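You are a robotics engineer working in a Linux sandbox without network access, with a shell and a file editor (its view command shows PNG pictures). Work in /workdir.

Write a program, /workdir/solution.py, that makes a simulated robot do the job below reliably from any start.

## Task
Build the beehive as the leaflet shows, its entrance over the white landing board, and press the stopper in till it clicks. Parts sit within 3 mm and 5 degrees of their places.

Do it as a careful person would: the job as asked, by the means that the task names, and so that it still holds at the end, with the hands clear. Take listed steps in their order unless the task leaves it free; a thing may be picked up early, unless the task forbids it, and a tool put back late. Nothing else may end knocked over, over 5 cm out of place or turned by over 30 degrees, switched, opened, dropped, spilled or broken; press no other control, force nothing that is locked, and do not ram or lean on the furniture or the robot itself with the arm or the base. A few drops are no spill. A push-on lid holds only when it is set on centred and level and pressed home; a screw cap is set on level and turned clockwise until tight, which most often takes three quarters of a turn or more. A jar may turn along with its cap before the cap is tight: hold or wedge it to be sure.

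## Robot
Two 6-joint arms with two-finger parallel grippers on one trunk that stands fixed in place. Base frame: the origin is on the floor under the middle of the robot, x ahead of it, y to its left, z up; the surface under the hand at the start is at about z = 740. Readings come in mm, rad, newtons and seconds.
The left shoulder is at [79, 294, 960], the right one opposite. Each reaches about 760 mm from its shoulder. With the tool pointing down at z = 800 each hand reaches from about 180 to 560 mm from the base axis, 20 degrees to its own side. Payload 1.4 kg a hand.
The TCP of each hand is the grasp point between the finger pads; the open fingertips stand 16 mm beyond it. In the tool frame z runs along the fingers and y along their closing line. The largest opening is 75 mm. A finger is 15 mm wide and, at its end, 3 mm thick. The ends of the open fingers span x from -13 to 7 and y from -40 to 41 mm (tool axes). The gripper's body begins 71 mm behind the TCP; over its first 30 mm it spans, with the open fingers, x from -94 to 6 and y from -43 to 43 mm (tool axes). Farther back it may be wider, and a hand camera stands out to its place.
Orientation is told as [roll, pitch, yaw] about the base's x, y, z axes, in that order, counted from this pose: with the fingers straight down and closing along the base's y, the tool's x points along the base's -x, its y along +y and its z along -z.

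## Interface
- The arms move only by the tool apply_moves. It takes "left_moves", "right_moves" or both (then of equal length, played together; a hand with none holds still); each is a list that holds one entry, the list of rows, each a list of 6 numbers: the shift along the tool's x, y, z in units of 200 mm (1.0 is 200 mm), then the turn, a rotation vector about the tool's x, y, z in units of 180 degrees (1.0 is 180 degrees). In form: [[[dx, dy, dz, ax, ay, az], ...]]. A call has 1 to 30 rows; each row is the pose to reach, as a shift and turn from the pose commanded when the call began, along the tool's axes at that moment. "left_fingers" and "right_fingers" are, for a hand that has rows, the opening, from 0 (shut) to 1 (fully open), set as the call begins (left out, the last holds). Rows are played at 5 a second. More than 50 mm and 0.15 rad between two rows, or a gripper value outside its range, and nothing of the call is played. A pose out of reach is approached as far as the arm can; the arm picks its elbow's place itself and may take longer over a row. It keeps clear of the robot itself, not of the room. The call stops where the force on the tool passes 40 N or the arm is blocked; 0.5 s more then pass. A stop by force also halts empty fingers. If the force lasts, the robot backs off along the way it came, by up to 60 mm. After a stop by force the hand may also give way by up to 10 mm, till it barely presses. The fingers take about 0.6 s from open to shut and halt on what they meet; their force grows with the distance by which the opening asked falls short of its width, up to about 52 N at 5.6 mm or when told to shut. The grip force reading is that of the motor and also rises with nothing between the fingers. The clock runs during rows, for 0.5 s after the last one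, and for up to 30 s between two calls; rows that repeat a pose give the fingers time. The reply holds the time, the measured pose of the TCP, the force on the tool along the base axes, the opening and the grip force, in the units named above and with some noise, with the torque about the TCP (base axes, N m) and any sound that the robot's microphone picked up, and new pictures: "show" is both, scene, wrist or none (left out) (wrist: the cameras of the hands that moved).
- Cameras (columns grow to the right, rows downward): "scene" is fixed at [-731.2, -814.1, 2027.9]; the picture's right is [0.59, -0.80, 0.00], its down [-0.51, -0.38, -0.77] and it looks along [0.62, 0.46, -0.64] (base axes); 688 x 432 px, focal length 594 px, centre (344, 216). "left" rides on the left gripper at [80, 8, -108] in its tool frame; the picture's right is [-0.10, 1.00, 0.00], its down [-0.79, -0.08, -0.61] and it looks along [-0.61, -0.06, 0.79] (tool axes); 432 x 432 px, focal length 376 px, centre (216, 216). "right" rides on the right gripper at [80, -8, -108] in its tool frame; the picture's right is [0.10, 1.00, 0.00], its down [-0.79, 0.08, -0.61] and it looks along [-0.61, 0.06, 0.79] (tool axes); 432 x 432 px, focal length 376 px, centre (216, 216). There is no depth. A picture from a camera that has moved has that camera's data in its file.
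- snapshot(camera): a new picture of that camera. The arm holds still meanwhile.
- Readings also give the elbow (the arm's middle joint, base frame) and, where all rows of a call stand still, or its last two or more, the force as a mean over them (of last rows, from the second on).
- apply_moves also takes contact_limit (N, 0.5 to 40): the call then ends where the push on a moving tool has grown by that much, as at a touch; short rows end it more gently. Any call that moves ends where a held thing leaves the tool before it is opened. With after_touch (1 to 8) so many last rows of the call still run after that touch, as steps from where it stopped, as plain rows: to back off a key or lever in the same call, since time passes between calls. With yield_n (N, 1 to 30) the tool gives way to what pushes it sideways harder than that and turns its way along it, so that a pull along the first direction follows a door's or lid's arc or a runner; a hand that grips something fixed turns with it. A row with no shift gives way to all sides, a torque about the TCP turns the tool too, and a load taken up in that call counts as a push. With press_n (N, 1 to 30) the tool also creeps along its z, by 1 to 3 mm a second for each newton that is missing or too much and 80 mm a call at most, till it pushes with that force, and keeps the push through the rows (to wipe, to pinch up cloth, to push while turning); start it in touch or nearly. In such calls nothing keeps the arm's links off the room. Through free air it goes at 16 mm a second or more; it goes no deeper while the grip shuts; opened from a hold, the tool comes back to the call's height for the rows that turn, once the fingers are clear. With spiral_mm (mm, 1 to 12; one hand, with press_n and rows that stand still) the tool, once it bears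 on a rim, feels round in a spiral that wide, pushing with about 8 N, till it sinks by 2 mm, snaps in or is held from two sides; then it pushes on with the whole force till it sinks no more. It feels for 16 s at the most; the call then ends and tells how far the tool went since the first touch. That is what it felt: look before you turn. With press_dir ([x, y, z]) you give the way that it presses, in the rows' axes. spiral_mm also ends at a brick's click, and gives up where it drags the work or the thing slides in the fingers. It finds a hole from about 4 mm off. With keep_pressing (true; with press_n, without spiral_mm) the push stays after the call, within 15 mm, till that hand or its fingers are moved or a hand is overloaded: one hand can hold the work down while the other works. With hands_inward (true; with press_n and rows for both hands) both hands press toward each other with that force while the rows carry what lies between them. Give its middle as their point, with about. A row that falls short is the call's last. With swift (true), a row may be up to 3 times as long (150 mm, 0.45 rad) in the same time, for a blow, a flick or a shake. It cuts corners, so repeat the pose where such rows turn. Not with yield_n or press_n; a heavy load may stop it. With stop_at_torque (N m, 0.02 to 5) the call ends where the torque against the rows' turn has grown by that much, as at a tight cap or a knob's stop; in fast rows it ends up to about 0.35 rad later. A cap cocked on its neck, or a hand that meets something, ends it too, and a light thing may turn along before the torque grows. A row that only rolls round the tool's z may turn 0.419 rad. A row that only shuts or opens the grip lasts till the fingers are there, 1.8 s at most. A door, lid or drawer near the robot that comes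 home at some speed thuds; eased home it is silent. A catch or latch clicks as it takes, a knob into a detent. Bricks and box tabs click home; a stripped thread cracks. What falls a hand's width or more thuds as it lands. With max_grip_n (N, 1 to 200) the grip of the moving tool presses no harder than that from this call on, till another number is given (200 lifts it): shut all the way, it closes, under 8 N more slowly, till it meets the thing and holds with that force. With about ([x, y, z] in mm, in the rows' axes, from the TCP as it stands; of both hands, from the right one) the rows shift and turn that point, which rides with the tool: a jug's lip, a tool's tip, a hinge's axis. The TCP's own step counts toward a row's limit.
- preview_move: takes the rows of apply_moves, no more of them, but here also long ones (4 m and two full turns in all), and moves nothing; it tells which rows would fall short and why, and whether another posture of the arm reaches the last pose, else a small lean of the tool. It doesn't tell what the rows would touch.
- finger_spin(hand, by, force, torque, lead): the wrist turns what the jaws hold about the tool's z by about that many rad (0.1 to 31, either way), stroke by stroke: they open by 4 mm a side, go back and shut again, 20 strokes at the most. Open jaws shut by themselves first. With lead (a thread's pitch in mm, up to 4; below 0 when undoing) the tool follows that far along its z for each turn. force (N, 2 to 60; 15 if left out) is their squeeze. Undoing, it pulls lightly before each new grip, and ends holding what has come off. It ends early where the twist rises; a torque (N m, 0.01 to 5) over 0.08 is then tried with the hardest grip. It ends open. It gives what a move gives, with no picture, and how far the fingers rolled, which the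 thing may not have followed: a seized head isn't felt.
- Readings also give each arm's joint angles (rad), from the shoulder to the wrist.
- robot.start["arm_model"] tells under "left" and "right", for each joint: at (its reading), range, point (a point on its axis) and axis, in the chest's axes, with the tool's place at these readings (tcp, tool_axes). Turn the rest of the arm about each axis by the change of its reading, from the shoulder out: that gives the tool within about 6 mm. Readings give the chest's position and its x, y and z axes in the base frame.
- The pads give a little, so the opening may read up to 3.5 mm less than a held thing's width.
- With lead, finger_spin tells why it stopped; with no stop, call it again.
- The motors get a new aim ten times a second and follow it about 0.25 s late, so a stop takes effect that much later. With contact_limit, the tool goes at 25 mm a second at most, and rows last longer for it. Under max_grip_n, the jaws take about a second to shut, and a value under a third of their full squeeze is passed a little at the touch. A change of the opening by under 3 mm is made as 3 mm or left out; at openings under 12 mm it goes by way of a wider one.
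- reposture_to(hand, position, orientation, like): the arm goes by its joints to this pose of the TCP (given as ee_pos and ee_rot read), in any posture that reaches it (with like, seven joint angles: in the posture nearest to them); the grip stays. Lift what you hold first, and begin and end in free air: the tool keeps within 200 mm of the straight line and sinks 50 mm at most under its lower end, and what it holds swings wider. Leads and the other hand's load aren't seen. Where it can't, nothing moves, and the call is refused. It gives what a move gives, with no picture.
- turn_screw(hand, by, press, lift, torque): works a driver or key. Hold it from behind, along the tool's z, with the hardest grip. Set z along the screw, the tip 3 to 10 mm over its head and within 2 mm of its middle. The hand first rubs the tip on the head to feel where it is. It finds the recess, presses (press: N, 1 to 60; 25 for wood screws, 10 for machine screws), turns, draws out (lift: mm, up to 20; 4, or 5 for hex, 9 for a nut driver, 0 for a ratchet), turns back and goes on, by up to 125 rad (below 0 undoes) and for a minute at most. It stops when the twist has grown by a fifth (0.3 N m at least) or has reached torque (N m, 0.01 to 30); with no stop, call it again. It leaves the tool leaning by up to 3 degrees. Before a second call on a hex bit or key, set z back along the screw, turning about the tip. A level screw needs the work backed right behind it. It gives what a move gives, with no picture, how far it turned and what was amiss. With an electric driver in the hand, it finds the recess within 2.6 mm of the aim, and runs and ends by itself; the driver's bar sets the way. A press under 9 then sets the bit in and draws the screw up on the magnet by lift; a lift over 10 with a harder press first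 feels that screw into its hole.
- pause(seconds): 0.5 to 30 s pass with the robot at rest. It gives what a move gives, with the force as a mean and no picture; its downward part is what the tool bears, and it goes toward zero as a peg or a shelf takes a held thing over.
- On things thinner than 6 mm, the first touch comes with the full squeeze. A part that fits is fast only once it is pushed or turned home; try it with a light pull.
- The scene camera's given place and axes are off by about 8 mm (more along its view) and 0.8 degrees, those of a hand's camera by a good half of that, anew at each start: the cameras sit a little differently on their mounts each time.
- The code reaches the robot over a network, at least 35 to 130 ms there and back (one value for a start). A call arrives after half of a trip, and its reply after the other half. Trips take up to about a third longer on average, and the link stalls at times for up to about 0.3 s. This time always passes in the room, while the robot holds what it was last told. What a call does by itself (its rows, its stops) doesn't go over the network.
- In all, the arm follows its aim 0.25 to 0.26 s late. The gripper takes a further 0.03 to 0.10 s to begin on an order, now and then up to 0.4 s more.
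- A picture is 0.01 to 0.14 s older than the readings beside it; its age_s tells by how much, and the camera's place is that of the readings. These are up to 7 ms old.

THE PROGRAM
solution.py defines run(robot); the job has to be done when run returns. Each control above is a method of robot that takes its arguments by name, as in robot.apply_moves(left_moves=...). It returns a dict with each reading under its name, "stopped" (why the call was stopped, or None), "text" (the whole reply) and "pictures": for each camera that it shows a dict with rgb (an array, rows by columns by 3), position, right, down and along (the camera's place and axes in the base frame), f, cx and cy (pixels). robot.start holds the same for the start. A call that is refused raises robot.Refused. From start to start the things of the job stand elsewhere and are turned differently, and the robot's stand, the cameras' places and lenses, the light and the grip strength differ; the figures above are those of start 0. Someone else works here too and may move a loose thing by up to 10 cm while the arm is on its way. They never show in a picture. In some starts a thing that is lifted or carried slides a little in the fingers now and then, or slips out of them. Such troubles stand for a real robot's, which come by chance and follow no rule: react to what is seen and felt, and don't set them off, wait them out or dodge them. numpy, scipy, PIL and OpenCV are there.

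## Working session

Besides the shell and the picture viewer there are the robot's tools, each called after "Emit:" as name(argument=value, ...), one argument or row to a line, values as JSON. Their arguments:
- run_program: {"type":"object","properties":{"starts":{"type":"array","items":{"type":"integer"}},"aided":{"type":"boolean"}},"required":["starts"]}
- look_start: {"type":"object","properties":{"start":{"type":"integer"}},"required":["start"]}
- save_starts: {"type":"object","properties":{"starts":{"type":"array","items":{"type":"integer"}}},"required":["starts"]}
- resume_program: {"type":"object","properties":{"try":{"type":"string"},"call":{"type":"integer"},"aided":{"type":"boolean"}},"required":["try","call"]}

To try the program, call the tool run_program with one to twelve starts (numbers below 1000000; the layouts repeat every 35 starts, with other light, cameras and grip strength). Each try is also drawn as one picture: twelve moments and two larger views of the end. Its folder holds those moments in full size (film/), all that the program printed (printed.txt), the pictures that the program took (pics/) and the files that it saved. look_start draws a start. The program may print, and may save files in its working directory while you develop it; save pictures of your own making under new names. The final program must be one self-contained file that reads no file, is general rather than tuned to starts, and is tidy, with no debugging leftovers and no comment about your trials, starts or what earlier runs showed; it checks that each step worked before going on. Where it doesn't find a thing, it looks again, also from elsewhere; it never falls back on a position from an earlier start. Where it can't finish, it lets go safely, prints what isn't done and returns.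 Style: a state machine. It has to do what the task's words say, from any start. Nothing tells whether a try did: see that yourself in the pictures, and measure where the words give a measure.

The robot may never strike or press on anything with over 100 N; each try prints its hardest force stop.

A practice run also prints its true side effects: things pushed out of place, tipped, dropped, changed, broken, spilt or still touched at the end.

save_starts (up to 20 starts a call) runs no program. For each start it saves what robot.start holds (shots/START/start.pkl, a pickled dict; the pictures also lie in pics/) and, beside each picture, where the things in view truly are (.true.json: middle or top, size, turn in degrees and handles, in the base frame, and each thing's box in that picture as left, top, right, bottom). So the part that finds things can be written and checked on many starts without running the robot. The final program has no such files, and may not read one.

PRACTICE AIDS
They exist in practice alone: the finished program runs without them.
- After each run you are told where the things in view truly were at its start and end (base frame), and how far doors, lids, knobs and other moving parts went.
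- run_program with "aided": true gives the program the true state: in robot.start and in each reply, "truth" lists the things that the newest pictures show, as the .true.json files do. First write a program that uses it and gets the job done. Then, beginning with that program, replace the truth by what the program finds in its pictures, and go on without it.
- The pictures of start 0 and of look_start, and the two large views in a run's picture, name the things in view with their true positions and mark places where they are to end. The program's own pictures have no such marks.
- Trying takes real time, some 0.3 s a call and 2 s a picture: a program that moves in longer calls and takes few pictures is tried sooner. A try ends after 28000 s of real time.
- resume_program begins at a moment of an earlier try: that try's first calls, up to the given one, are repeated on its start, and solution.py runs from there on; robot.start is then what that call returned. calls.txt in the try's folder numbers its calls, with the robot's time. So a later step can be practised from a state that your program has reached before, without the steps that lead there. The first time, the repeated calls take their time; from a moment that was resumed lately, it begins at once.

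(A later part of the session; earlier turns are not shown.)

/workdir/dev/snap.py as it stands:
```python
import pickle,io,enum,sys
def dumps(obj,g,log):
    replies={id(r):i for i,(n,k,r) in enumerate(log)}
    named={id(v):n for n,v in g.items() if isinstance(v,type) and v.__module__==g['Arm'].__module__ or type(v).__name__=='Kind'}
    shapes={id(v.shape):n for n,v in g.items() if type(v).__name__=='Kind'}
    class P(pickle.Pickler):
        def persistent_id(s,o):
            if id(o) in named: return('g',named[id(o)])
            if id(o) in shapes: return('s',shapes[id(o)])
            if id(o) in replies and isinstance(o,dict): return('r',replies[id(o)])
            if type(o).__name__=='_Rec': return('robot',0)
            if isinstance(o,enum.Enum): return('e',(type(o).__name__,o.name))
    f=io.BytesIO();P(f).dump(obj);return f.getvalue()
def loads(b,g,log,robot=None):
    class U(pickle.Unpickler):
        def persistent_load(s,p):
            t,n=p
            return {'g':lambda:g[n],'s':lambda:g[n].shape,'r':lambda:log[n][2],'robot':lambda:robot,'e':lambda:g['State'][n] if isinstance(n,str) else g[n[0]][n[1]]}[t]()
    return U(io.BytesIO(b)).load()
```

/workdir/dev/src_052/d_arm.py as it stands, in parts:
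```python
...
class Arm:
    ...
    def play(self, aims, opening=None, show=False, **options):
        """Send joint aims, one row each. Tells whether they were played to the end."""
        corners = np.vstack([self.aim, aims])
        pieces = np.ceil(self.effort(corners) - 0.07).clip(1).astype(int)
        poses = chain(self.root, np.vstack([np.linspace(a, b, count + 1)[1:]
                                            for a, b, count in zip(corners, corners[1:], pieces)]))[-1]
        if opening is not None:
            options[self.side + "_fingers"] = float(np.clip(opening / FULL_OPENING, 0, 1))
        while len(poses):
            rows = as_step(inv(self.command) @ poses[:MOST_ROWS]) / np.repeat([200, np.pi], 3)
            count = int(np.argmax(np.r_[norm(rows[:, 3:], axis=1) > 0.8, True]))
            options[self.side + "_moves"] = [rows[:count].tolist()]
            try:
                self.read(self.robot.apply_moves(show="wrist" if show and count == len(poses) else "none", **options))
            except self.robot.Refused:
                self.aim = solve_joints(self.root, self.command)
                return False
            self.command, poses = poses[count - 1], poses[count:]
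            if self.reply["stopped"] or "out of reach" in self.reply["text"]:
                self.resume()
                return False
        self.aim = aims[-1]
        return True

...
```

Emit:
run_program(
  starts=[199,200,201,202,203,204,205,206,207,208,209,228],
)

```text
start 199: the program ran to its end; ended at 582 s after 239 calls; force stops 0; side effects: none; picture: runs/054_start199/film.png
truly, at the start (base frame, mm): hive floor middle [501.0, 82.0, 759.0], turned -180.0 degrees; yellow nest box middle [440.0, 270.0, 770.0], turned -90.0 degrees; entrance spout middle [302.0, -170.0, 753.0], turned 69.0 degrees; brood divider middle [465.0, -216.0, 752.0], turned 174.0 degrees; green brood box middle [616.0, 277.0, 770.0], turned 89.0 degrees; blue honey box middle [447.0, 456.0, 763.0], turned -113.0 degrees; feeder cup middle [495.0, -106.0, 753.0], turned -172.0 degrees; feeder cup middle [656.0, 62.0, 753.0], turned -73.0 degrees; red hive roof middle [623.0, -138.0, 758.0], turned -81.0 degrees; vent stopper middle [367.0, -319.0, 753.0], turned -32.0 degrees; stopper holder middle [520.0, -345.0, 748.0], turned -90.0 degrees
truly, at the end (base frame, mm): hive floor middle [501.0, 82.0, 759.0], turned -180.0 degrees; yellow nest box middle [501.0, 67.0, 798.0], turned -180.0 degrees; green brood box middle [501.0, 66.0, 848.0], turned 1.0 degrees; blue honey box middle [500.0, 66.0, 891.0], turned -179.0 degrees; red hive roof middle [500.0, 66.0, 922.0], turned 1.0 degrees; vent stopper middle [500.0, 66.0, 924.0], turned 14.0 degrees; stopper holder middle [520.0, -345.0, 748.0], turned -90.0 degrees
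131 s: the yellow nest box is in its place.
213 s: the entrance spout is in its place.
255 s: the brood divider is in its place.
345 s: the green brood box is in its place.
391 s: the blue honey box is in its place.
430 s: the feeder cup is in its place.
468 s: the feeder cup is in its place.
511 s: the red hive roof is in its place.
558 s: the vent stopper is in its place.

start 200: the program ran to its end; ended at 565 s after 234 calls; force stops 0; side effects: none; picture: runs/054_start200/film.png
truly, at the start (base frame, mm): hive floor middle [377.0, 63.0, 759.0], turned -90.0 degrees; yellow nest box middle [297.0, 280.0, 770.0], turned -77.0 degrees; entrance spout middle [684.0, -237.0, 753.0], turned 152.0 degrees; brood divider middle [314.0, -266.0, 752.0], turned 73.0 degrees; green brood box middle [474.0, 336.0, 770.0], turned -93.0 degrees; blue honey box middle [468.0, 558.0, 763.0], turned 39.0 degrees; feeder cup middle [546.0, -15.0, 753.0], turned -121.0 degrees; feeder cup middle [578.0, -326.0, 753.0], turned 20.0 degrees; red hive roof middle [495.0, -189.0, 758.0], turned -93.0 degrees; vent stopper middle [484.0, -368.0, 753.0], turned -158.0 degrees; stopper holder middle [420.0, -345.0, 748.0], turned -90.0 degrees; leaflet middle [718.0, 97.0, 873.0], turned -88.0 degrees
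truly, at the end (base frame, mm): hive floor middle [377.0, 63.0, 759.0], turned -90.0 degrees; yellow nest box middle [392.0, 63.0, 798.0], turned -90.0 degrees; entrance spout middle [321.0, 63.0, 791.0], turned -89.0 degrees; green brood box middle [392.0, 63.0, 848.0], turned -90.0 degrees; blue honey box middle [392.0, 63.0, 891.0], turned -90.0 degrees; red hive roof middle [391.0, 62.0, 922.0], turned -90.0 degrees; vent stopper middle [391.0, 62.0, 924.0], turned -108.0 degrees; stopper holder middle [420.0, -345.0, 748.0], turned -90.0 degrees
80 s: the yellow nest box is in its place.
238 s: the entrance spout is in its place.
286 s: the brood divider is in its place.
326 s: the green brood box is in its place.
370 s: the blue honey box is in its place.
412 s: the feeder cup is in its place.
449 s: the feeder cup is in its place.
489 s: the red hive roof is in its place.
532 s: the vent stopper is in its place.

start 201: the program ran to its end; ended at 577 s after 239 calls; force stops 0; side effects: none; picture: runs/054_start201/film.png
truly, at the start (base frame, mm): hive floor middle [385.0, 60.0, 759.0], turned 169.0 degrees; yellow nest box middle [350.0, 310.0, 770.0], turned 128.0 degrees; entrance spout middle [693.0, -192.0, 753.0], turned 60.0 degrees; brood divider middle [495.0, -178.0, 752.0], turned 143.0 degrees; green brood box middle [555.0, 304.0, 770.0], turned -87.0 degrees; blue honey box middle [598.0, 548.0, 763.0], turned -58.0 degrees; feeder cup middle [566.0, -328.0, 753.0], turned -91.0 degrees; feeder cup middle [318.0, -239.0, 753.0], turned -42.0 degrees; red hive roof middle [623.0, -457.0, 758.0], turned 160.0 degrees; vent stopper middle [362.0, -420.0, 753.0], turned 62.0 degrees; stopper holder middle [470.0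, -345.0, 748.0], turned -90.0 degrees
truly, at the end (base frame, mm): hive floor middle [385.0, 60.0, 759.0], turned 169.0 degrees; yellow nest box middle [383.0, 45.0, 798.0], turned 169.0 degrees; green brood box middle [382.0, 44.0, 848.0], turned 169.0 degrees; red hive roof middle [382.0, 44.0, 922.0], turned 169.0 degrees; vent stopper middle [382.0, 44.0, 924.0], turned 128.0 degrees; stopper holder middle [470.0, -345.0, 748.0], turned -90.0 degrees
80 s: the yellow nest box is in its place.
171 s: the entrance spout is in its place.
224 s: the brood divider is in its place.
266 s: the green brood box is in its place.
321 s: the blue honey box is in its place.
360 s: the feeder cup is in its place.
403 s: the feeder cup is in its place.
495 s: the red hive roof is in its place.
544 s: the vent stopper is in its place.

start 202: the program ran to its end; ended at 600 s after 239 calls; force stops 0; side effects: none; picture: runs/054_start202/film.png
truly, at the start (base frame, mm): hive floor middle [429.0, 120.0, 759.0], turned -108.0 degrees; yellow nest box middle [405.0, 321.0, 770.0], turned -180.0 degrees; entrance spout middle [474.0, -429.0, 753.0], turned 109.0 degrees; brood divider middle [324.0, -285.0, 752.0], turned -177.0 degrees; green brood box middle [594.0, 328.0, 770.0], turned -95.0 degrees; blue honey box middle [337.0, 557.0, 763.0], turned 94.0 degrees; feeder cup middle [330.0, -26.0, 753.0], turned 125.0 degrees; feeder cup middle [538.0, -258.0, 753.0], turned -80.0 degrees; red hive roof middle [549.0, -107.0, 758.0], turned 92.0 degrees; vent stopper middle [607.0, -375.0, 753.0], turned 88.0 degrees; stopper holder middle [470.0, -295.0, 748.0], turned -90.0 degrees
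truly, at the end (base frame, mm): hive floor middle [429.0, 120.0, 759.0], turned -108.0 degrees; yellow nest box middle [443.0, 115.0, 798.0], turned -108.0 degrees; entrance spout middle [375.0, 137.0, 791.0], turned -108.0 degrees; green brood box middle [442.0, 115.0, 848.0], turned -108.0 degrees; red hive roof middle [442.0, 115.0, 922.0], turned 72.0 degrees; vent stopper middle [442.0, 115.0, 924.0], turned 143.0 degrees; stopper holder middle [470.0, -295.0, 748.0], turned -90.0 degrees
97 s: the yellow nest box is in its place.
176 s: the entrance spout is in its place.
254 s: the brood divider is in its place.
324 s: the green brood box is in its place.
373 s: the blue honey box is in its place.
412 s: the feeder cup is in its place.
455 s: the feeder cup is in its place.
518 s: the red hive roof is in its place.
572 s: the vent stopper is in its place.

start 203: the program ran to its end; ended at 493 s after 206 calls; force stops 0; side effects: none; picture: runs/054_start203/film.png
truly, at the start (base frame, mm): hive floor middle [276.0, 97.0, 759.0], turned -180.0 degrees; yellow nest box middle [339.0, 334.0, 770.0], turned 73.0 degrees; entrance spout middle [233.0, -233.0, 753.0], turned -69.0 degrees; brood divider middle [294.0, -103.0, 752.0], turned 112.0 degrees; green brood box middle [519.0, 321.0, 770.0], turned -87.0 degrees; blue honey box middle [371.0, 542.0, 763.0], turned 12.0 degrees; feeder cup middle [630.0, -304.0, 753.0], turned 174.0 degrees; feeder cup middle [463.0, -371.0, 753.0], turned 79.0 degrees; red hive roof middle [510.0, -83.0, 758.0], turned -90.0 degrees; vent stopper middle [456.0, 66.0, 753.0], turned 178.0 degrees; stopper holder middle [420.0, -295.0, 748.0], turned -90.0 degrees
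truly, at the end (base frame, mm): hive floor middle [276.0, 97.0, 759.0], turned -180.0 degrees; yellow nest box middle [276.0, 82.0, 798.0], turned 180.0 degrees; green brood box middle [276.0, 82.0, 848.0], turned 180.0 degrees; blue honey box middle [276.0, 81.0, 891.0], turned 0.0 degrees; red hive roof middle [276.0, 81.0, 922.0], turned -1.0 degrees; vent stopper middle [276.0, 81.0, 924.0], turned -172.0 degrees; stopper holder middle [420.0, -295.0, 748.0], turned -90.0 degrees
90 s: the yellow nest box is in its place.
175 s: the entrance spout is in its place.
224 s: the brood divider is in its place.
267 s: the green brood box is in its place.
312 s: the blue honey box is in its place.
350 s: the feeder cup is in its place.
392 s: the feeder cup is in its place.
429 s: the red hive roof is in its place.
489 s: the vent stopper is in its place.

start 204: the program ran to its end; ended at 519 s after 212 calls; force stops 0; side effects: none; picture: runs/054_start204/film.png
truly, at the start (base frame, mm): hive floor middle [455.0, 105.0, 759.0], turned -85.0 degrees; yellow nest box middle [294.0, 323.0, 770.0], turned 178.0 degrees; entrance spout middle [651.0, -240.0, 753.0], turned 13.0 degrees; brood divider middle [332.0, -62.0, 752.0], turned 8.0 degrees; green brood box middle [463.0, 347.0, 770.0], turned -100.0 degrees; blue honey box middle [403.0, 564.0, 763.0], turned 132.0 degrees; feeder cup middle [244.0, -154.0, 753.0], turned 159.0 degrees; feeder cup middle [538.0, -373.0, 753.0], turned -169.0 degrees; red hive roof middle [500.0, -132.0, 758.0], turned -89.0 degrees; vent stopper middle [519.0, -262.0, 753.0], turned -115.0 degrees; stopper holder middle [420.0, -295.0, 748.0], turned -90.0 degrees; leaflet middle [730.0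, 22.0, 873.0], turned -93.0 degrees
truly, at the end (base frame, mm): hive floor middle [455.0, 105.0, 759.0], turned -85.0 degrees; yellow nest box middle [470.0, 106.0, 798.0], turned -85.0 degrees; entrance spout middle [399.0, 100.0, 791.0], turned -85.0 degrees; green brood box middle [470.0, 106.0, 848.0], turned -85.0 degrees; blue honey box middle [469.0, 106.0, 891.0], turned 95.0 degrees; red hive roof middle [469.0, 106.0, 922.0], turned -85.0 degrees; vent stopper middle [469.0, 106.0, 924.0], turned -66.0 degrees; stopper holder middle [420.0, -295.0, 748.0], turned -90.0 degrees
98 s: the yellow nest box is in its place.
174 s: the entrance spout is in its place.
238 s: the brood divider is in its place.
273 s: the green brood box is in its place.
312 s: the blue honey box is in its place.
360 s: the feeder cup is in its place.
404 s: the feeder cup is in its place.
442 s: the red hive roof is in its place.
490 s: the vent stopper is in its place.

start 205: the program ran to its end; ended at 501 s after 214 calls; force stops 0; side effects: none; picture: runs/054_start205/film.png
truly, at the start (base frame, mm): hive floor middle [442.0, 160.0, 759.0], turned -99.0 degrees; yellow nest box middle [331.0, 413.0, 770.0], turned 92.0 degrees; entrance spout middle [376.0, -370.0, 753.0], turned -2.0 degrees; brood divider middle [270.0, -45.0, 752.0], turned -76.0 degrees; green brood box middle [528.0, 363.0, 770.0], turned -89.0 degrees; blue honey box middle [365.0, 622.0, 763.0], turned 22.0 degrees; feeder cup middle [451.0, -171.0, 753.0], turned 123.0 degrees; feeder cup middle [369.0, -35.0, 753.0], turned -97.0 degrees; red hive roof middle [505.0, -35.0, 758.0], turned -90.0 degrees; vent stopper middle [309.0, -257.0, 753.0], turned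 118.0 degrees; stopper holder middle [420.0, -245.0, 748.0], turned -90.0 degrees
truly, at the end (base frame, mm): hive floor middle [442.0, 160.0, 759.0], turned -99.0 degrees; yellow nest box middle [457.0, 159.0, 798.0], turned -98.0 degrees; entrance spout middle [386.0, 169.0, 791.0], turned -99.0 degrees; green brood box middle [457.0, 159.0, 848.0], turned -98.0 degrees; blue honey box middle [456.0, 159.0, 891.0], turned -98.0 degrees; red hive roof middle [456.0, 159.0, 922.0], turned -98.0 degrees; vent stopper middle [456.0, 159.0, 924.0], turned 160.0 degrees; stopper holder middle [420.0, -245.0, 748.0], turned -90.0 degrees
84 s: the yellow nest box is in its place.
189 s: the entrance spout is in its place.
241 s: the brood divider is in its place.
276 s: the green brood box is in its place.
316 s: the blue honey box is in its place.
360 s: the feeder cup is in its place.
396 s: the feeder cup is in its place.
435 s: the red hive roof is in its place.
497 s: the vent stopper is in its place.

start 206: the program ran to its end; ended at 546 s after 231 calls; force stops 0; side effects: none; picture: runs/054_start206/film.png
truly, at the start (base frame, mm): hive floor middle [453.0, 71.0, 759.0], turned -96.0 degrees; yellow nest box middle [360.0, 308.0, 770.0], turned -98.0 degrees; entrance spout middle [379.0, -388.0, 753.0], turned 100.0 degrees; brood divider middle [353.0, -242.0, 752.0], turned -27.0 degrees; green brood box middle [569.0, 297.0, 770.0], turned -89.0 degrees; blue honey box middle [499.0, 523.0, 763.0], turned 119.0 degrees; feeder cup middle [487.0, -445.0, 753.0], turned -129.0 degrees; feeder cup middle [541.0, -304.0, 753.0], turned 25.0 degrees; red hive roof middle [533.0, -137.0, 758.0], turned -101.0 degrees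; vent stopper middle [580.0, -403.0, 753.0], turned 28.0 degrees; stopper holder middle [470.0, -345.0, 748.0], turned -90.0 degrees
truly, at the end (base frame, mm): hive floor middle [453.0, 71.0, 759.0], turned -96.0 degrees; yellow nest box middle [468.0, 69.0, 798.0], turned -96.0 degrees; entrance spout middle [397.0, 77.0, 791.0], turned -97.0 degrees; green brood box middle [468.0, 69.0, 848.0], turned -96.0 degrees; red hive roof middle [467.0, 69.0, 922.0], turned -96.0 degrees; vent stopper middle [467.0, 69.0, 924.0], turned 84.0 degrees; stopper holder middle [470.0, -345.0, 748.0], turned -90.0 degrees
80 s: the yellow nest box is in its place.
183 s: the entrance spout is in its place.
267 s: the brood divider is in its place.
308 s: the green brood box is in its place.
346 s: the blue honey box is in its place.
389 s: the feeder cup is in its place.
424 s: the feeder cup is in its place.
466 s: the red hive roof is in its place.
516 s: the vent stopper is in its place.

start 207: the program ran to its end; ended at 458 s after 199 calls; force stops 0; side effects: none; picture: runs/054_start207/film.png
truly, at the start (base frame, mm): hive floor middle [352.0, 67.0, 759.0], turned 176.0 degrees; yellow nest box middle [328.0, 286.0, 770.0], turned -108.0 degrees; entrance spout middle [254.0, -137.0, 753.0], turned -94.0 degrees; brood divider middle [323.0, -350.0, 752.0], turned -96.0 degrees; green brood box middle [519.0, 279.0, 770.0], turned -95.0 degrees; blue honey box middle [330.0, 492.0, 763.0], turned -13.0 degrees; feeder cup middle [618.0, -315.0, 753.0], turned 57.0 degrees; feeder cup middle [354.0, -232.0, 753.0], turned -29.0 degrees; red hive roof middle [510.0, -153.0, 758.0], turned -90.0 degrees; vent stopper middle [356.0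, -98.0, 753.0], turned -179.0 degrees; stopper holder middle [420.0, -345.0, 748.0], turned -90.0 degrees; leaflet middle [728.0, 8.0, 873.0], turned -92.0 degrees
truly, at the end (base frame, mm): hive floor middle [352.0, 67.0, 759.0], turned 176.0 degrees; yellow nest box middle [350.0, 51.0, 798.0], turned 176.0 degrees; entrance spout middle [356.0, 122.0, 791.0], turned 175.0 degrees; green brood box middle [350.0, 51.0, 848.0], turned 176.0 degrees; blue honey box middle [350.0, 51.0, 891.0], turned -4.0 degrees; red hive roof middle [350.0, 51.0, 922.0], turned -4.0 degrees; vent stopper middle [350.0, 51.0, 924.0], turned 164.0 degrees; stopper holder middle [420.0, -345.0, 748.0], turned -90.0 degrees
83 s: the yellow nest box is in its place.
150 s: the entrance spout is in its place.
196 s: the brood divider is in its place.
237 s: the green brood box is in its place.
276 s: the blue honey box is in its place.
313 s: the feeder cup is in its place.
348 s: the feeder cup is in its place.
392 s: the red hive roof is in its place.
454 s: the vent stopper is in its place.

start 208: the program ran to its end; ended at 755 s after 292 calls; force stops 0; side effects: none; picture: runs/054_start208/film.png
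truly, at the start (base frame, mm): hive floor middle [367.0, 71.0, 759.0], turned -93.0 degrees; yellow nest box middle [244.0, 272.0, 770.0], turned -102.0 degrees; entrance spout middle [333.0, -487.0, 753.0], turned -145.0 degrees; brood divider middle [242.0, -95.0, 752.0], turned 173.0 degrees; green brood box middle [463.0, 265.0, 770.0], turned -85.0 degrees; blue honey box middle [408.0, 500.0, 763.0], turned 13.0 degrees; feeder cup middle [472.0, -285.0, 753.0], turned 67.0 degrees; red hive roof middle [450.0, -147.0, 758.0], turned -12.0 degrees; vent stopper middle [282.0, -266.0, 753.0], turned -51.0 degrees; stopper holder middle [370.0, -345.0, 748.0], turned -90.0 degrees
truly, at the end (base frame, mm): hive floor middle [436.0, 44.0, 759.0], turned -93.0 degrees; yellow nest box middle [451.0, 43.0, 798.0], turned -93.0 degrees; entrance spout middle [379.0, 46.0, 791.0], turned -93.0 degrees; green brood box middle [450.0, 43.0, 848.0], turned -93.0 degrees; blue honey box middle [450.0, 42.0, 891.0], turned -93.0 degrees; red hive roof middle [450.0, 42.0, 922.0], turned -93.0 degrees; vent stopper middle [450.0, 42.0, 924.0], turned -71.0 degrees; stopper holder middle [370.0, -345.0, 748.0], turned -90.0 degrees
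349 s: the yellow nest box is in its place.
398 s: the entrance spout is in its place.
461 s: the brood divider is in its place.
497 s: the green brood box is in its place.
536 s: the blue honey box is in its place.
575 s: the feeder cup is in its place.
638 s: the feeder cup is in its place.
689 s: the red hive roof is in its place.
729 s: the vent stopper is in its place.

start 209: the program ran to its end; ended at 564 s after 229 calls; force stops 0; side effects: none; picture: runs/054_start209/film.png
truly, at the start (base frame, mm): hive floor middle [391.0, 181.0, 759.0], turned 93.0 degrees; yellow nest box middle [327.0, 456.0, 770.0], turned -69.0 degrees; entrance spout middle [479.0, -158.0, 753.0], turned -36.0 degrees; brood divider middle [333.0, -183.0, 752.0], turned -118.0 degrees; green brood box middle [557.0, 391.0, 770.0], turned 27.0 degrees; blue honey box middle [402.0, 652.0, 763.0], turned 101.0 degrees; feeder cup middle [405.0, -57.0, 753.0], turned -87.0 degrees; feeder cup middle [461.0, -314.0, 753.0], turned 67.0 degrees; red hive roof middle [584.0, -34.0, 758.0], turned -96.0 degrees; vent stopper middle [562.0, -315.0, 753.0], turned -74.0 degrees; stopper holder middle [470.0, -245.0, 748.0], turned -90.0 degrees
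truly, at the end (base frame, mm): hive floor middle [391.0, 181.0, 759.0], turned 93.0 degrees; yellow nest box middle [376.0, 180.0, 798.0], turned 93.0 degrees; green brood box middle [375.0, 180.0, 848.0], turned 93.0 degrees; blue honey box middle [375.0, 179.0, 891.0], turned -87.0 degrees; red hive roof middle [375.0, 179.0, 922.0], turned -87.0 degrees; vent stopper middle [375.0, 179.0, 924.0], turned -15.0 degrees; stopper holder middle [470.0, -245.0, 748.0], turned -90.0 degrees
129 s: the yellow nest box is in its place.
211 s: the entrance spout is in its place.
248 s: the brood divider is in its place.
291 s: the green brood box is in its place.
344 s: the blue honey box is in its place.
384 s: the feeder cup is in its place.
429 s: the feeder cup is in its place.
480 s: the red hive roof is in its place.
536 s: the vent stopper is in its place.

start 228: the program ran to its end; ended at 558 s after 229 calls; force stops 0; side effects: none; picture: runs/054_start228/film.png
truly, at the start (base frame, mm): hive floor middle [436.0, 138.0, 759.0], turned -91.0 degrees; yellow nest box middle [255.0, 324.0, 770.0], turned -76.0 degrees; entrance spout middle [332.0, -63.0, 753.0], turned 71.0 degrees; brood divider middle [219.0, 42.0, 752.0], turned -163.0 degrees; green brood box middle [432.0, 339.0, 770.0], turned -85.0 degrees; blue honey box middle [433.0, 548.0, 763.0], turned 72.0 degrees; feeder cup middle [319.0, -356.0, 753.0], turned 88.0 degrees; feeder cup middle [285.0, -198.0, 753.0], turned 146.0 degrees; red hive roof middle [578.0, -230.0, 758.0], turned 176.0 degrees; vent stopper middle [482.0, -99.0, 753.0], turned -143.0 degrees; stopper holder middle [370.0, -295.0, 748.0], turned -90.0 degrees; leaflet middle [683.0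, 114.0, 873.0], turned -87.0 degrees
truly, at the end (base frame, mm): hive floor middle [436.0, 138.0, 759.0], turned -91.0 degrees; yellow nest box middle [451.0, 138.0, 798.0], turned -91.0 degrees; entrance spout middle [380.0, 139.0, 791.0], turned -91.0 degrees; green brood box middle [451.0, 138.0, 848.0], turned -91.0 degrees; blue honey box middle [451.0, 138.0, 891.0], turned -91.0 degrees; red hive roof middle [450.0, 138.0, 922.0], turned -91.0 degrees; vent stopper middle [450.0, 138.0, 924.0], turned -119.0 degrees; stopper holder middle [370.0, -295.0, 748.0], turned -90.0 degrees
86 s: the yellow nest box is in its place.
168 s: the entrance spout is in its place.
227 s: the brood divider is in its place.
270 s: the green brood box is in its place.
313 s: the blue honey box is in its place.
356 s: the feeder cup is in its place.
401 s: the feeder cup is in its place.
494 s: the red hive roof is in its place.
554 s: the vent stopper is in its place.
```

View /workdir/runs/054_start208/film.png

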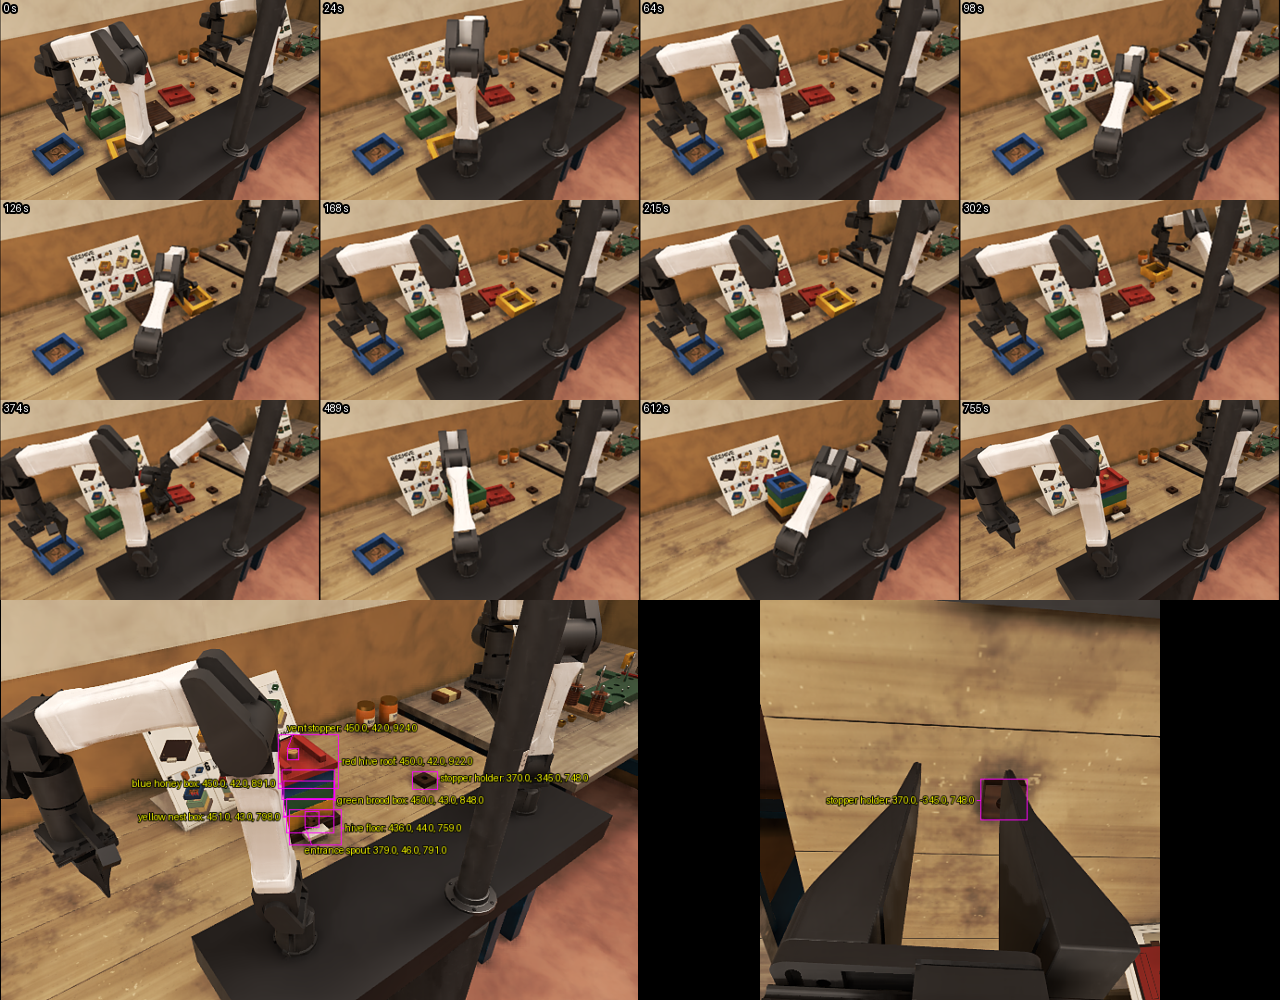

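```bash
cd /workdir; ls runs/054_start208/pics | grep png | head -75 | tr '\n' ' '; sed -n 18,125p runs/054_start208/calls.txt | tr '\n' '|' | sed 's/apply_moves//g'; cat runs/054_start208/pics/022_left.json
```

```text
000_left.png 000_right.png 000_scene.png 003_right.png 004_right.png 006_right.png 007_right.png 008_right.png 010_right.png 013_left.png 015_left.png 016_left.png 017_left.png 018_left.png 020_left.png 021_left.png 023_left.png 027_right.png 032_left.png 035_left.png 037_left.png 041_left.png 042_left.png 067_left.png 078_left.png 080_left.png 084_right.png 085_right.png 086_right.png 088_right.png 092_left.png 093_left.png 094_left.png 095_left.png 096_left.png 097_left.png 101_right.png 102_right.png 103_right.png 104_right.png 106_right.png 107_right.png 108_right.png 112_left.png 115_right.png 118_right.png 120_right.png 122_right.png 126_right.png 130_right.png 133_right.png 135_right.png 137_right.png 138_right.png 139_right.png 142_right.png 143_right.png 146_right.png 150_right.png 152_right.png 155_right.png 156_right.png 159_right.png 161_right.png 163_right.png 164_right.png 167_right.png 170_right.png 171_right.png 173_right.png 177_right.png 178_right.png 181_left.png 183_left.png 186_left.png 18 50.4 s |19 53.3 s |20 54.0 s |21 58.9 s |22 64.0 s |23 64.8 s |24 68.6 s |25 70.0 s |26 72.3 s |27 73.9 s |28 76.3 s |29 78.1 s |30 79.3 s |31 81.0 s |32 84.0 s |33 92.2 s |34 94.2 s |35 96.1 s |36 97.7 s |37 99.3 s |38 100.9 s |39 102.7 s |40 104.5 s |41 106.2 s |42 107.8 s |43 109.4 s |44 111.0 s |45 112.8 s |46 114.4 s |47 116.0 s |48 117.6 s |49 120.4 s |50 123.0 s |51 125.5 s |52 132.0 s |53 138.3 s |54 144.5 s |55 150.9 s |56 153.1 s |57 154.7 s |58 157.1 s |59 159.1 s |60 163.2 s |61 168.4 s |62 169.2 s |63 171.5 s |64 175.2 s |65 179.8 s |66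 184.4 s |67 192.3 s |68 193.1 s |69 194.3 s |70 195.7 s |71 197.6 s |72 199.3 s |73 201.3 s |74 202.8 s |75 207.0 s |76 207.8 s |77 209.0 s |78 210.8 s |79 212.7 s |80 215.1 s |81 219.6 s |82 222.5 s |83 225.8 s |84 256.5 s |85 257.3 s |86 261.8 s |87 266.9 s |88 267.7 s |89 269.9 s |90 271.2 s |91 273.5 s |92 275.0 s |93 277.6 s |94 279.4 s |95 281.0 s |96 286.1 s |97 287.5 s |98 289.9 s |99 292.7 s |100 294.1 s |101 295.9 s |102 297.7 s |103 302.3 s |104 304.1 s |105 305.6 s |106 307.9 s |107 309.4 s |108 311.8 s |109 314.2 s |110 316.6 s |111 318.5 s |112 320.3 s |113 325.1 s |114 326.6 s |115 328.2 s |116 330.6 s |117 334.0 s |118 335.4 s |119 337.8 s |120 341.6 s |121 343.9 s |122 345.8 s |123 347.6 s |124 349.4 s |125 354.8 s |cat: runs/054_start208/pics/022_left.json: No such file or directory
```

```bash
cd /workdir; ls runs/054_start208/film; ls runs/054_start208/pics | grep png | head -42 | tr '\n' ' '; cat > /tmp/mm.py <<'E'
import sys,cv2,numpy as np
fs=sys.argv[3:];n=int(sys.argv[1]);z=float(sys.argv[2])
ims=[cv2.resize(cv2.imread(f),None,fx=z,fy=z,interpolation=cv2.INTER_AREA if z<1 else cv2.INTER_CUBIC) for f in fs]
for im,f in zip(ims,fs): cv2.putText(im,f.split('/')[-1],(3,14),0,0.5,(0,0,0),3);cv2.putText(im,f.split('/')[-1],(3,14),0,0.5,(0,255,255),1)
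while len(ims)%n: ims.append(np.zeros_like(ims[0]))
cv2.imwrite('/workdir/pics/m.png',np.vstack([np.hstack(ims[i:i+n]) for i in range(0,len(ims),n)]))
E
cp /tmp/mm.py dev/mm.py; cd runs/054_start208/pics; python3 /tmp/mm.py 5 0.85 $(ls *.png | sed -n 15,34p)
```

```text
00_0s.png
01_24s.png
02_64s.png
03_98s.png
04_126s.png
05_168s.png
06_215s.png
07_302s.png
08_374s.png
09_489s.png
10_612s.png
11_755s.png
000_left.png 000_right.png 000_scene.png 003_right.png 004_right.png 006_right.png 007_right.png 008_right.png 010_right.png 013_left.png 015_left.png 016_left.png 017_left.png 018_left.png 020_left.png 021_left.png 023_left.png 027_right.png 032_left.png 035_left.png 037_left.png 041_left.png 042_left.png 067_left.png 078_left.png 080_left.png 084_right.png 085_right.png 086_right.png 088_right.png 092_left.png 093_left.png 094_left.png 095_left.png 096_left.png 097_left.png 101_right.png 102_right.png 103_right.png 104_right.png 106_right.png 107_right.png 
```

View /workdir/pics/m.png

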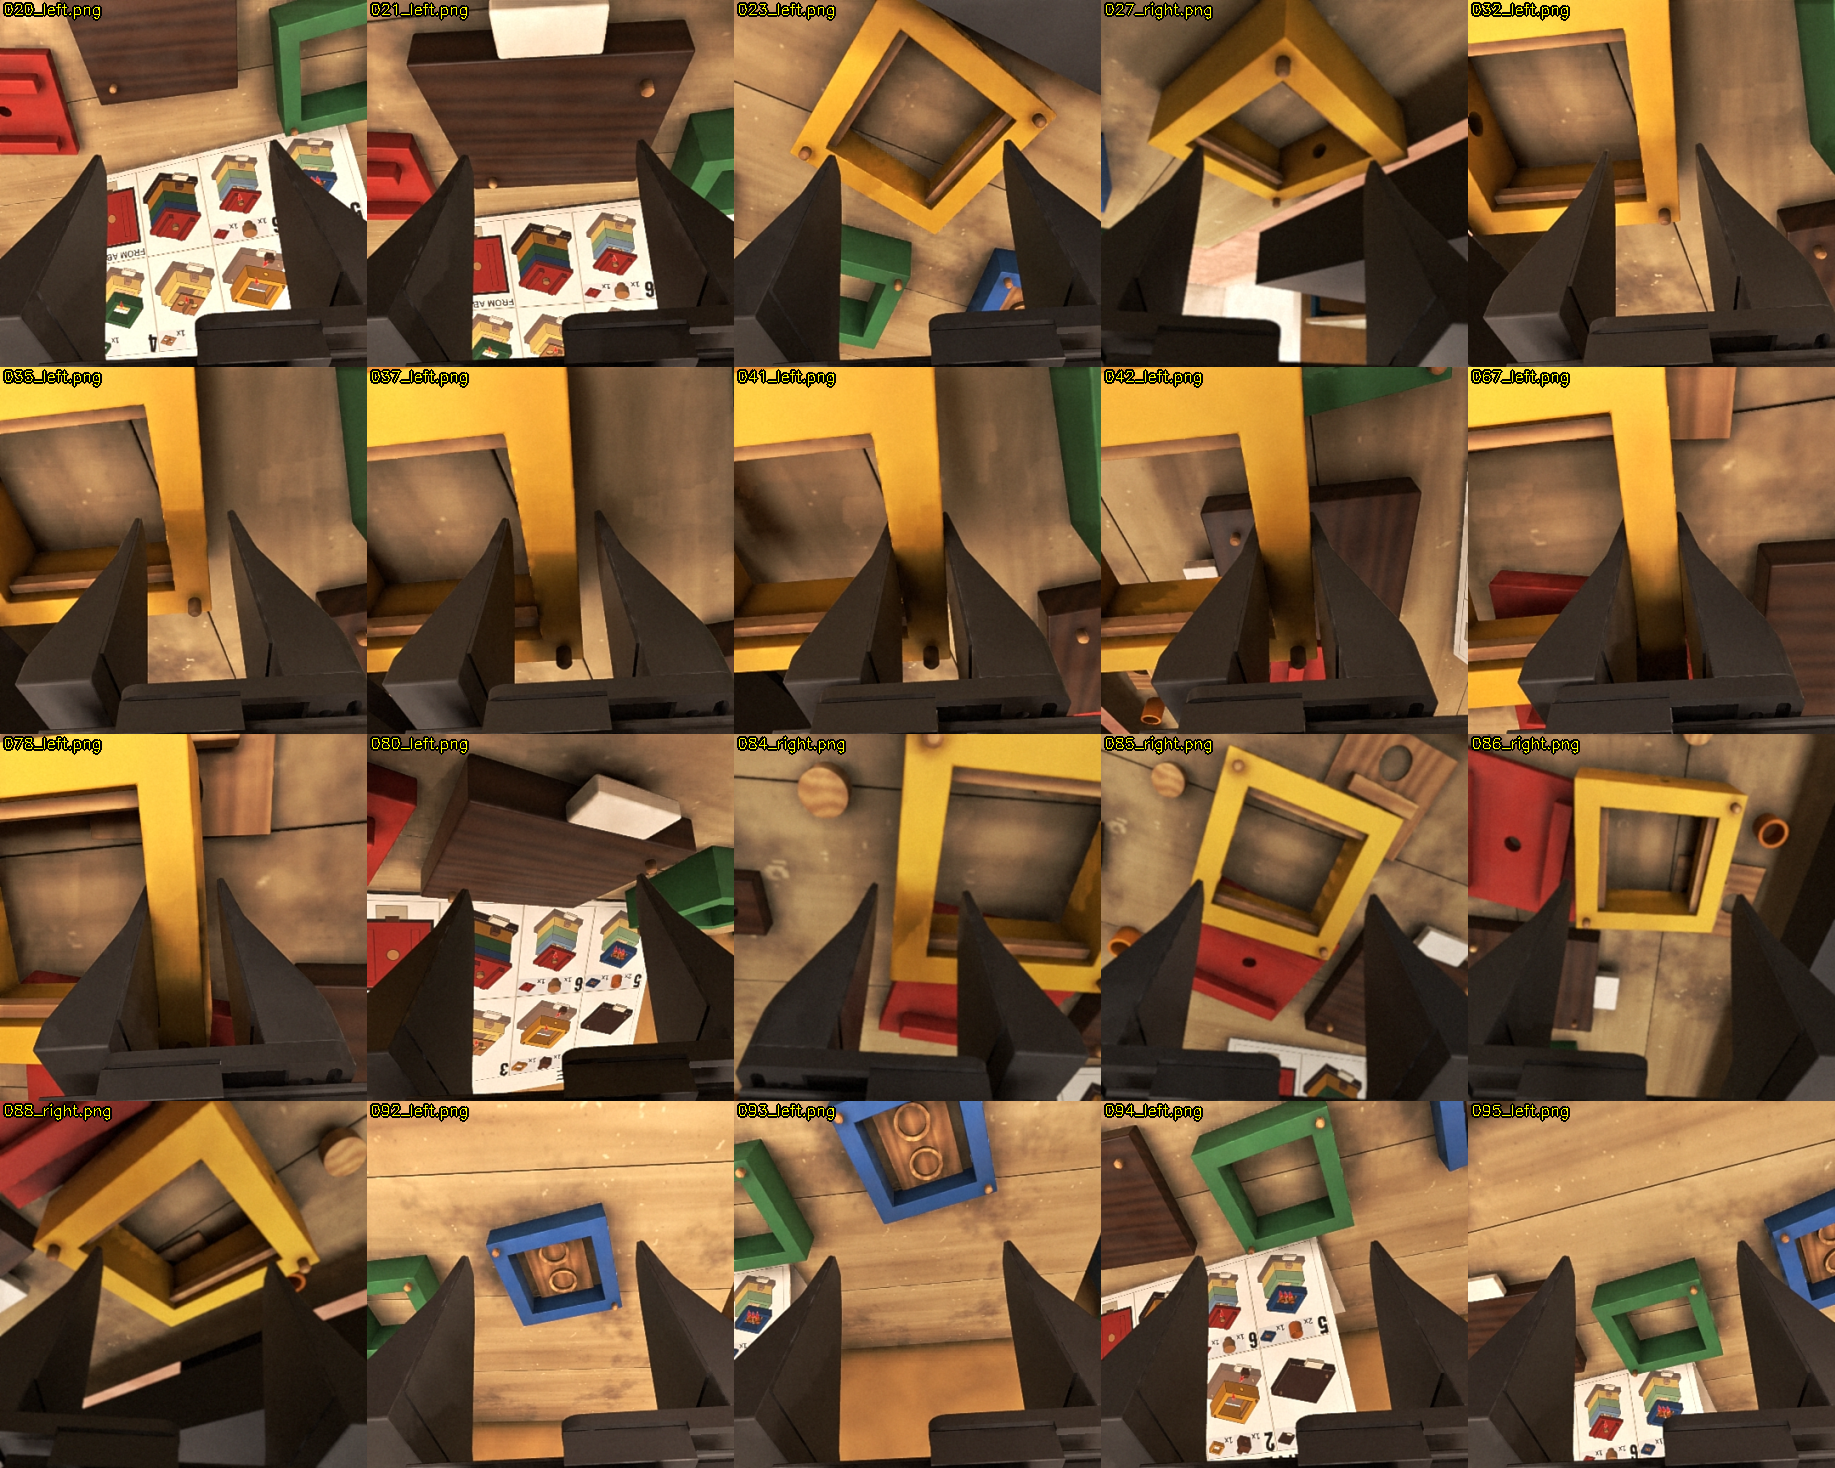

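```bash
cd /workdir; cat dev/harness.py; cat mk.sh
```

```text
# ---------------------------------------------------------------- DEV HARNESS
import pickle as _pk, time as _tm, traceback as _tb, sys as _sys, os as _os, glob as _gl
_sys.path.insert(0, '/workdir/dev')
import snap as _snap
np.set_printoptions(precision=1, suppress=True, linewidth=200)
D6 = np.array([1, 1, 1, 57.3, 57.3, 57.3])
KN = [k.name for k, _, _ in ASSEMBLY] + ["hive floor"]
class _Rec:
    def __init__(s, robot):
        s.r = robot; s.start = robot.start; s.Refused = robot.Refused; s.log = [('start', {}, robot.start)]; s.truth = {}; s._note(robot.start); s.snaps = {}; s.b = None
    def _note(s, r):
        got = {}
        for t in r.get('truth') or []: got.setdefault(t['name'], []).append(t)
        b = getattr(s, 'b', None) if 'b' in s.__dict__ else None
        for n, ts in got.items():
            s.__dict__.setdefault('ever', {}).setdefault(n, [])
            for t in ts:
                if b is not None and s.ever[n] and n in KN and min([norm(np.subtract(t['centre'], u)) for u in s.ever[n]] + [999]) > 4 and not any(a.load and a.load.kind.name == n for a in b.scene.arms) and not any(u.kind.name == n for u in b.scene.hive()[1:]) and not (b.leg and b.leg.base and b.part.kind.name == n and norm(b.leg.goal()[:2, 3] - t['centre'][:2]) < 8):
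                    print('   ELSEWHERE call', len(s.log) - 1, n, t['centre'], t['yaw'], t['tilt'], 'was', s.ever[n][-1:])
                if not s.ever[n] or min(norm(np.subtract(t['centre'], u)) for u in s.ever[n]) > 1: s.ever[n].append(t['centre'])
        s.truth.update(got); s.fresh = got; s.clock = r.get('clock')
    def __getattr__(s, n):
        def f(**k):
            try: r = getattr(s.r, n)(**k)
            except s.Refused as e:
                s.log.append((n, k, str(e))); print('   REFUSED', e); raise
            s.log.append((n, k, r)); s._note(r)
            t = [l for l in r['text'].split('\n') if ('of reach' in l or not l.startswith(('left', 'right', 'chest', 'clock'))) and l.strip()]
            t = [l.replace('hand out of reach, approached as far as the arm can', 'OOR').replace('the commanded pose is now the measured one', '')[:130] for l in t if not l.startswith('stops so far')]
            if t: print('   NOTE call', len(s.log) - 1, *t)
            return r
        return f
View.__getstate__ = lambda s: {k: (np.packbits(v) if k == 'blocked' else v) for k, v in s.__dict__.items() if k not in ('rgb', 'tint', 'grain')}
View.__setstate__ = lambda s, d: s.__dict__.update(d, blocked=np.unpackbits(d['blocked']).reshape(432, 432) > 0)
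_observe = Scene.observe
def _obs(self, arm, *a, **k):
    if REC.b is not None: REC.snaps['look', len(REC.log) - 1] = _snap.dumps((REC.b, arm, a), globals(), REC.log)
    return _observe(self, arm, *a, **k)
Scene.observe = _obs
def _resume(robot):
    if not robot.start['clock']: return None
    for d in open('/workdir/dev/resume.txt').read().split():
        d = '/workdir/runs/' + d; log = _pk.load(open(d + '/log.pkl', 'rb')); snaps = _pk.load(open(d + '/snaps.pkl', 'rb'))
        c = [(abs(log[i][2]['clock'] - robot.start['clock']) + sum(norm(np.subtract(log[i][2][s + '_ee_pos'], robot.start[s + '_ee_pos'])) for s in ('left', 'right')), i) for k, i in snaps if k == 'state']
        e, i = min(c)
        if e < 12:
            print('resumed', d, i, round(e, 1)); REC.log[:] = log[:i + 1]
            for n, k, r in REC.log: isinstance(r, dict) and REC._note(r)
            return _snap.loads(snaps['state', i], globals(), REC.log, REC)
    raise Exception('no snapshot')
def run(robot):
    global REC
    REC = _Rec(robot); out = _sys.stdout; _sys.stdout = open('out.txt', 'w', buffering=1); t = _tm.time()
    try:
        got = _resume(robot)
        if got: got[0].run(got[1])
        else: Builder(REC).run()
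    except Exception: _tb.print_exc(file=_sys.stdout)
    print('real', round(_tm.time() - t), 'cpu', round(_tm.process_time()), 'sim', REC.clock, 'calls', len(REC.log), 'pics', sum(len(r.get('pictures') or {}) for n, k, r in REC.log if isinstance(r, dict)))
    _sys.stdout = out; _pk.dump(REC.log, open('log.pkl', 'wb')); _pk.dump(REC.snaps, open('snaps.pkl', 'wb'))
    print(''.join(open('out.txt').readlines()[-2:])[-200:])

DEBUG = 1
def TRACE(b, state):
    REC.b = b; i = len(REC.log) - 1
    if ('state', i) not in REC.snaps: REC.snaps['state', i] = _snap.dumps((b, state), globals(), REC.log)
    print('%s #%d t=%.0f %s' % (state.name, i, REC.clock, b.part.kind.name if b.part and state.name == 'APPROACH' else ''))
    if len(REC.log) > 900: raise Exception('too long')
def TRUTH(b):
    try:
        ts = REC.fresh.get(b.part.kind.name); base = REC.truth[b.leg.base.kind.name][0]
        t = min(ts, key=lambda t: norm(np.subtract(t['centre'], b.part.pose[:3, 3])))
        def P(t): return shift(np.r_[t['centre'][:2], t['centre'][2] - t['size'][2] / 2]) @ turn(Z, rad(t['yaw'])) @ shift([0, {'hive floor': 15, 'entrance spout': 1}.get(t['name'], 0), 0])
        Pb = P(base); Pb = min((Pb @ turn(Z, k * np.pi) for k in (0, 1)), key=lambda p: norm(p[:3, :3] - b.leg.base.pose[:3, :3]))
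        return '| true %s yaw %d tilt %s' % ((inv(b.leg.place) @ inv(Pb) @ P(t))[:3, 3].round(1), (t['yaw'] - base['yaw'] + 90) % 180 - 90, t.get('tilt'))
    except Exception as e: return ''
_TRACE = TRACE
def TRACE(b, state):
    _TRACE(b, state)
    stop = open('/workdir/dev/stop.txt').read().split()
    if stop and state.name == stop[0] and len(REC.log) > int(stop[1]): raise SystemExit_()
class SystemExit_(Exception): pass

_carry = Builder.carry
def _carry2(self):
    want = open('/workdir/dev/inject.txt').read().split(); done = self.__dict__.setdefault('injected', set()); key = self.part.kind.name.split()[-1]
    if self.part.kind in (NEST, BROOD, HONEY): key = self.part.kind.colour
    rng = np.random.default_rng(int(abs(REC.start['left_ee_pos'][0] * 10 + REC.start['right_ee_pos'][1] * 1000)) + len(done))
    if key in want and key not in done:
        done.add(key); arm = self.leg.arm
        path = self.planner.path(arm, arm.solve(lift(30) @ self.tool_for(self.depth() + 8)), arm.opening)[0]
        self.retire(self.scene.other(arm))
        n = int(np.clip(rng.uniform(0, 11), 1, len(path) - 5))
        arm.follow(path[:n], 0.7); z = self.part.pose[:3, 3]
        arm.follow(path[n:n + 3], 0.7, opening=self.leg.width + 8); arm.set_fingers(0)
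        print('INJECT drop', key, z)
        return State.LOST
    if 'move' + key in want and 'move' + key not in done and self.leg.base is not WORLD:
        done.add('move' + key); a = rng.uniform(0, 6.28); d = rng.uniform(40, 95) * np.array([np.cos(a), np.sin(a), 0])
        f = self.scene.floor; f.local = shift(d) @ f.local @ turn(Z, rng.uniform(-0.1, 0.1))
        print('INJECT move', key, d)
    return _carry(self)
Builder.carry = _carry2

_check = Builder.check
def _check2(self):
    want = open('/workdir/dev/inject.txt').read().split(); done = self.__dict__.setdefault('injected', set())
    for key, state in (('square', State.SQUARE), ('press', State.PRESS)):
        if key in want and key not in done and self.part.kind is SPOUT:
            done.add(key); print('INJECT', key, self.misplacement(self.leg.goal()) * D6, TRUTH(self)); return state
    nxt = _check(self)
    if 'short' in want and self.part.kind is SPOUT and self.part.seated: raise SystemExit_()
    return nxt
Builder.check = _check2
_insert = Builder.insert
def _insert2(self):
    want = open('/workdir/dev/inject.txt').read().split(); done = self.__dict__.setdefault('injected', set())
    if 'half' in want and 'half' not in done and self.part.kind is SPOUT and self.leg.base is not WORLD:
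        self.ease(SPOUT.depth - 3, 1.5)
        if self.shortfall() < 15:
            done.add('half')
            if self.shortfall() > 7: self.ease(7, 0.5)
            print('INJECT half', self.misplacement(self.leg.goal()) * D6, TRUTH(self)); return State.RELEASE
    return _insert(self)
Builder.insert = _insert2
_choose = Builder.choose
def _choose2(self):
    want = open('/workdir/dev/inject.txt').read().split(); done = self.__dict__.setdefault('injected', set())
    if 'plate' in want and 'plate' not in done:
        done.add('plate'); rng = np.random.default_rng(int(abs(REC.start['left_ee_pos'][0] * 10 + REC.start['right_ee_pos'][1] * 1000)))
        for part in self.scene.small[3:]:
            mid = part.shape.middle(part.pose)
            if not part.known or part.kind is DIVIDER or mid[X] > 345 or abs(mid[Y]) > 420: continue
            self.part = part; target = rng.uniform(170, 190) + 15 * (part.kind is DIVIDER); pts = carry(part.pose, part.shape.points)
            arm, opening, tools = self.planner.pincher(part)
            if arm is None or not self.travel(arm, arm.solve(tools[0]), opening, show=True): continue
            self.look(arm); mid = part.shape.middle(part.pose)
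            first = tool_pose([mid[X] + 1, mid[Y], TABLE + (11 if part.kind is DIVIDER else 6)], 0, rad(-26)) @ shift(-SHUT_TIP)
            self.reach(arm, first, 2.2); arm.set_fingers(0, max_grip_n=10)
            last = shift([target - mid[X], 0, 1]) @ first
            arm.follow(self.line(arm, last), 0.2); arm.sway([arm.solve(last)] * 5, [2, 1.5, 1, 0.6, 0]); arm.set_fingers(opening, max_grip_n=200)
            arm.follow(self.line(arm, last @ shift([0, 0, -50])), 0.3, show=True)
            print('INJECT plate', part.kind.name, mid, '->', round(target), [(t['centre'], t['yaw'], t['tilt']) for t in REC.fresh.get(part.kind.name, [])])
    return _choose(self)
Builder.choose = _choose2
#!/bin/sh
cd /workdir; cat dev/src/*.py dev/harness.py > solution.py; python3 -c "import ast;ast.parse(open('solution.py').read())" && wc -l solution.py
```

```bash
cd /workdir; echo "CHOOSE 85" > dev/stop.txt; ./mk.sh
```

```text
2486 solution.py
```

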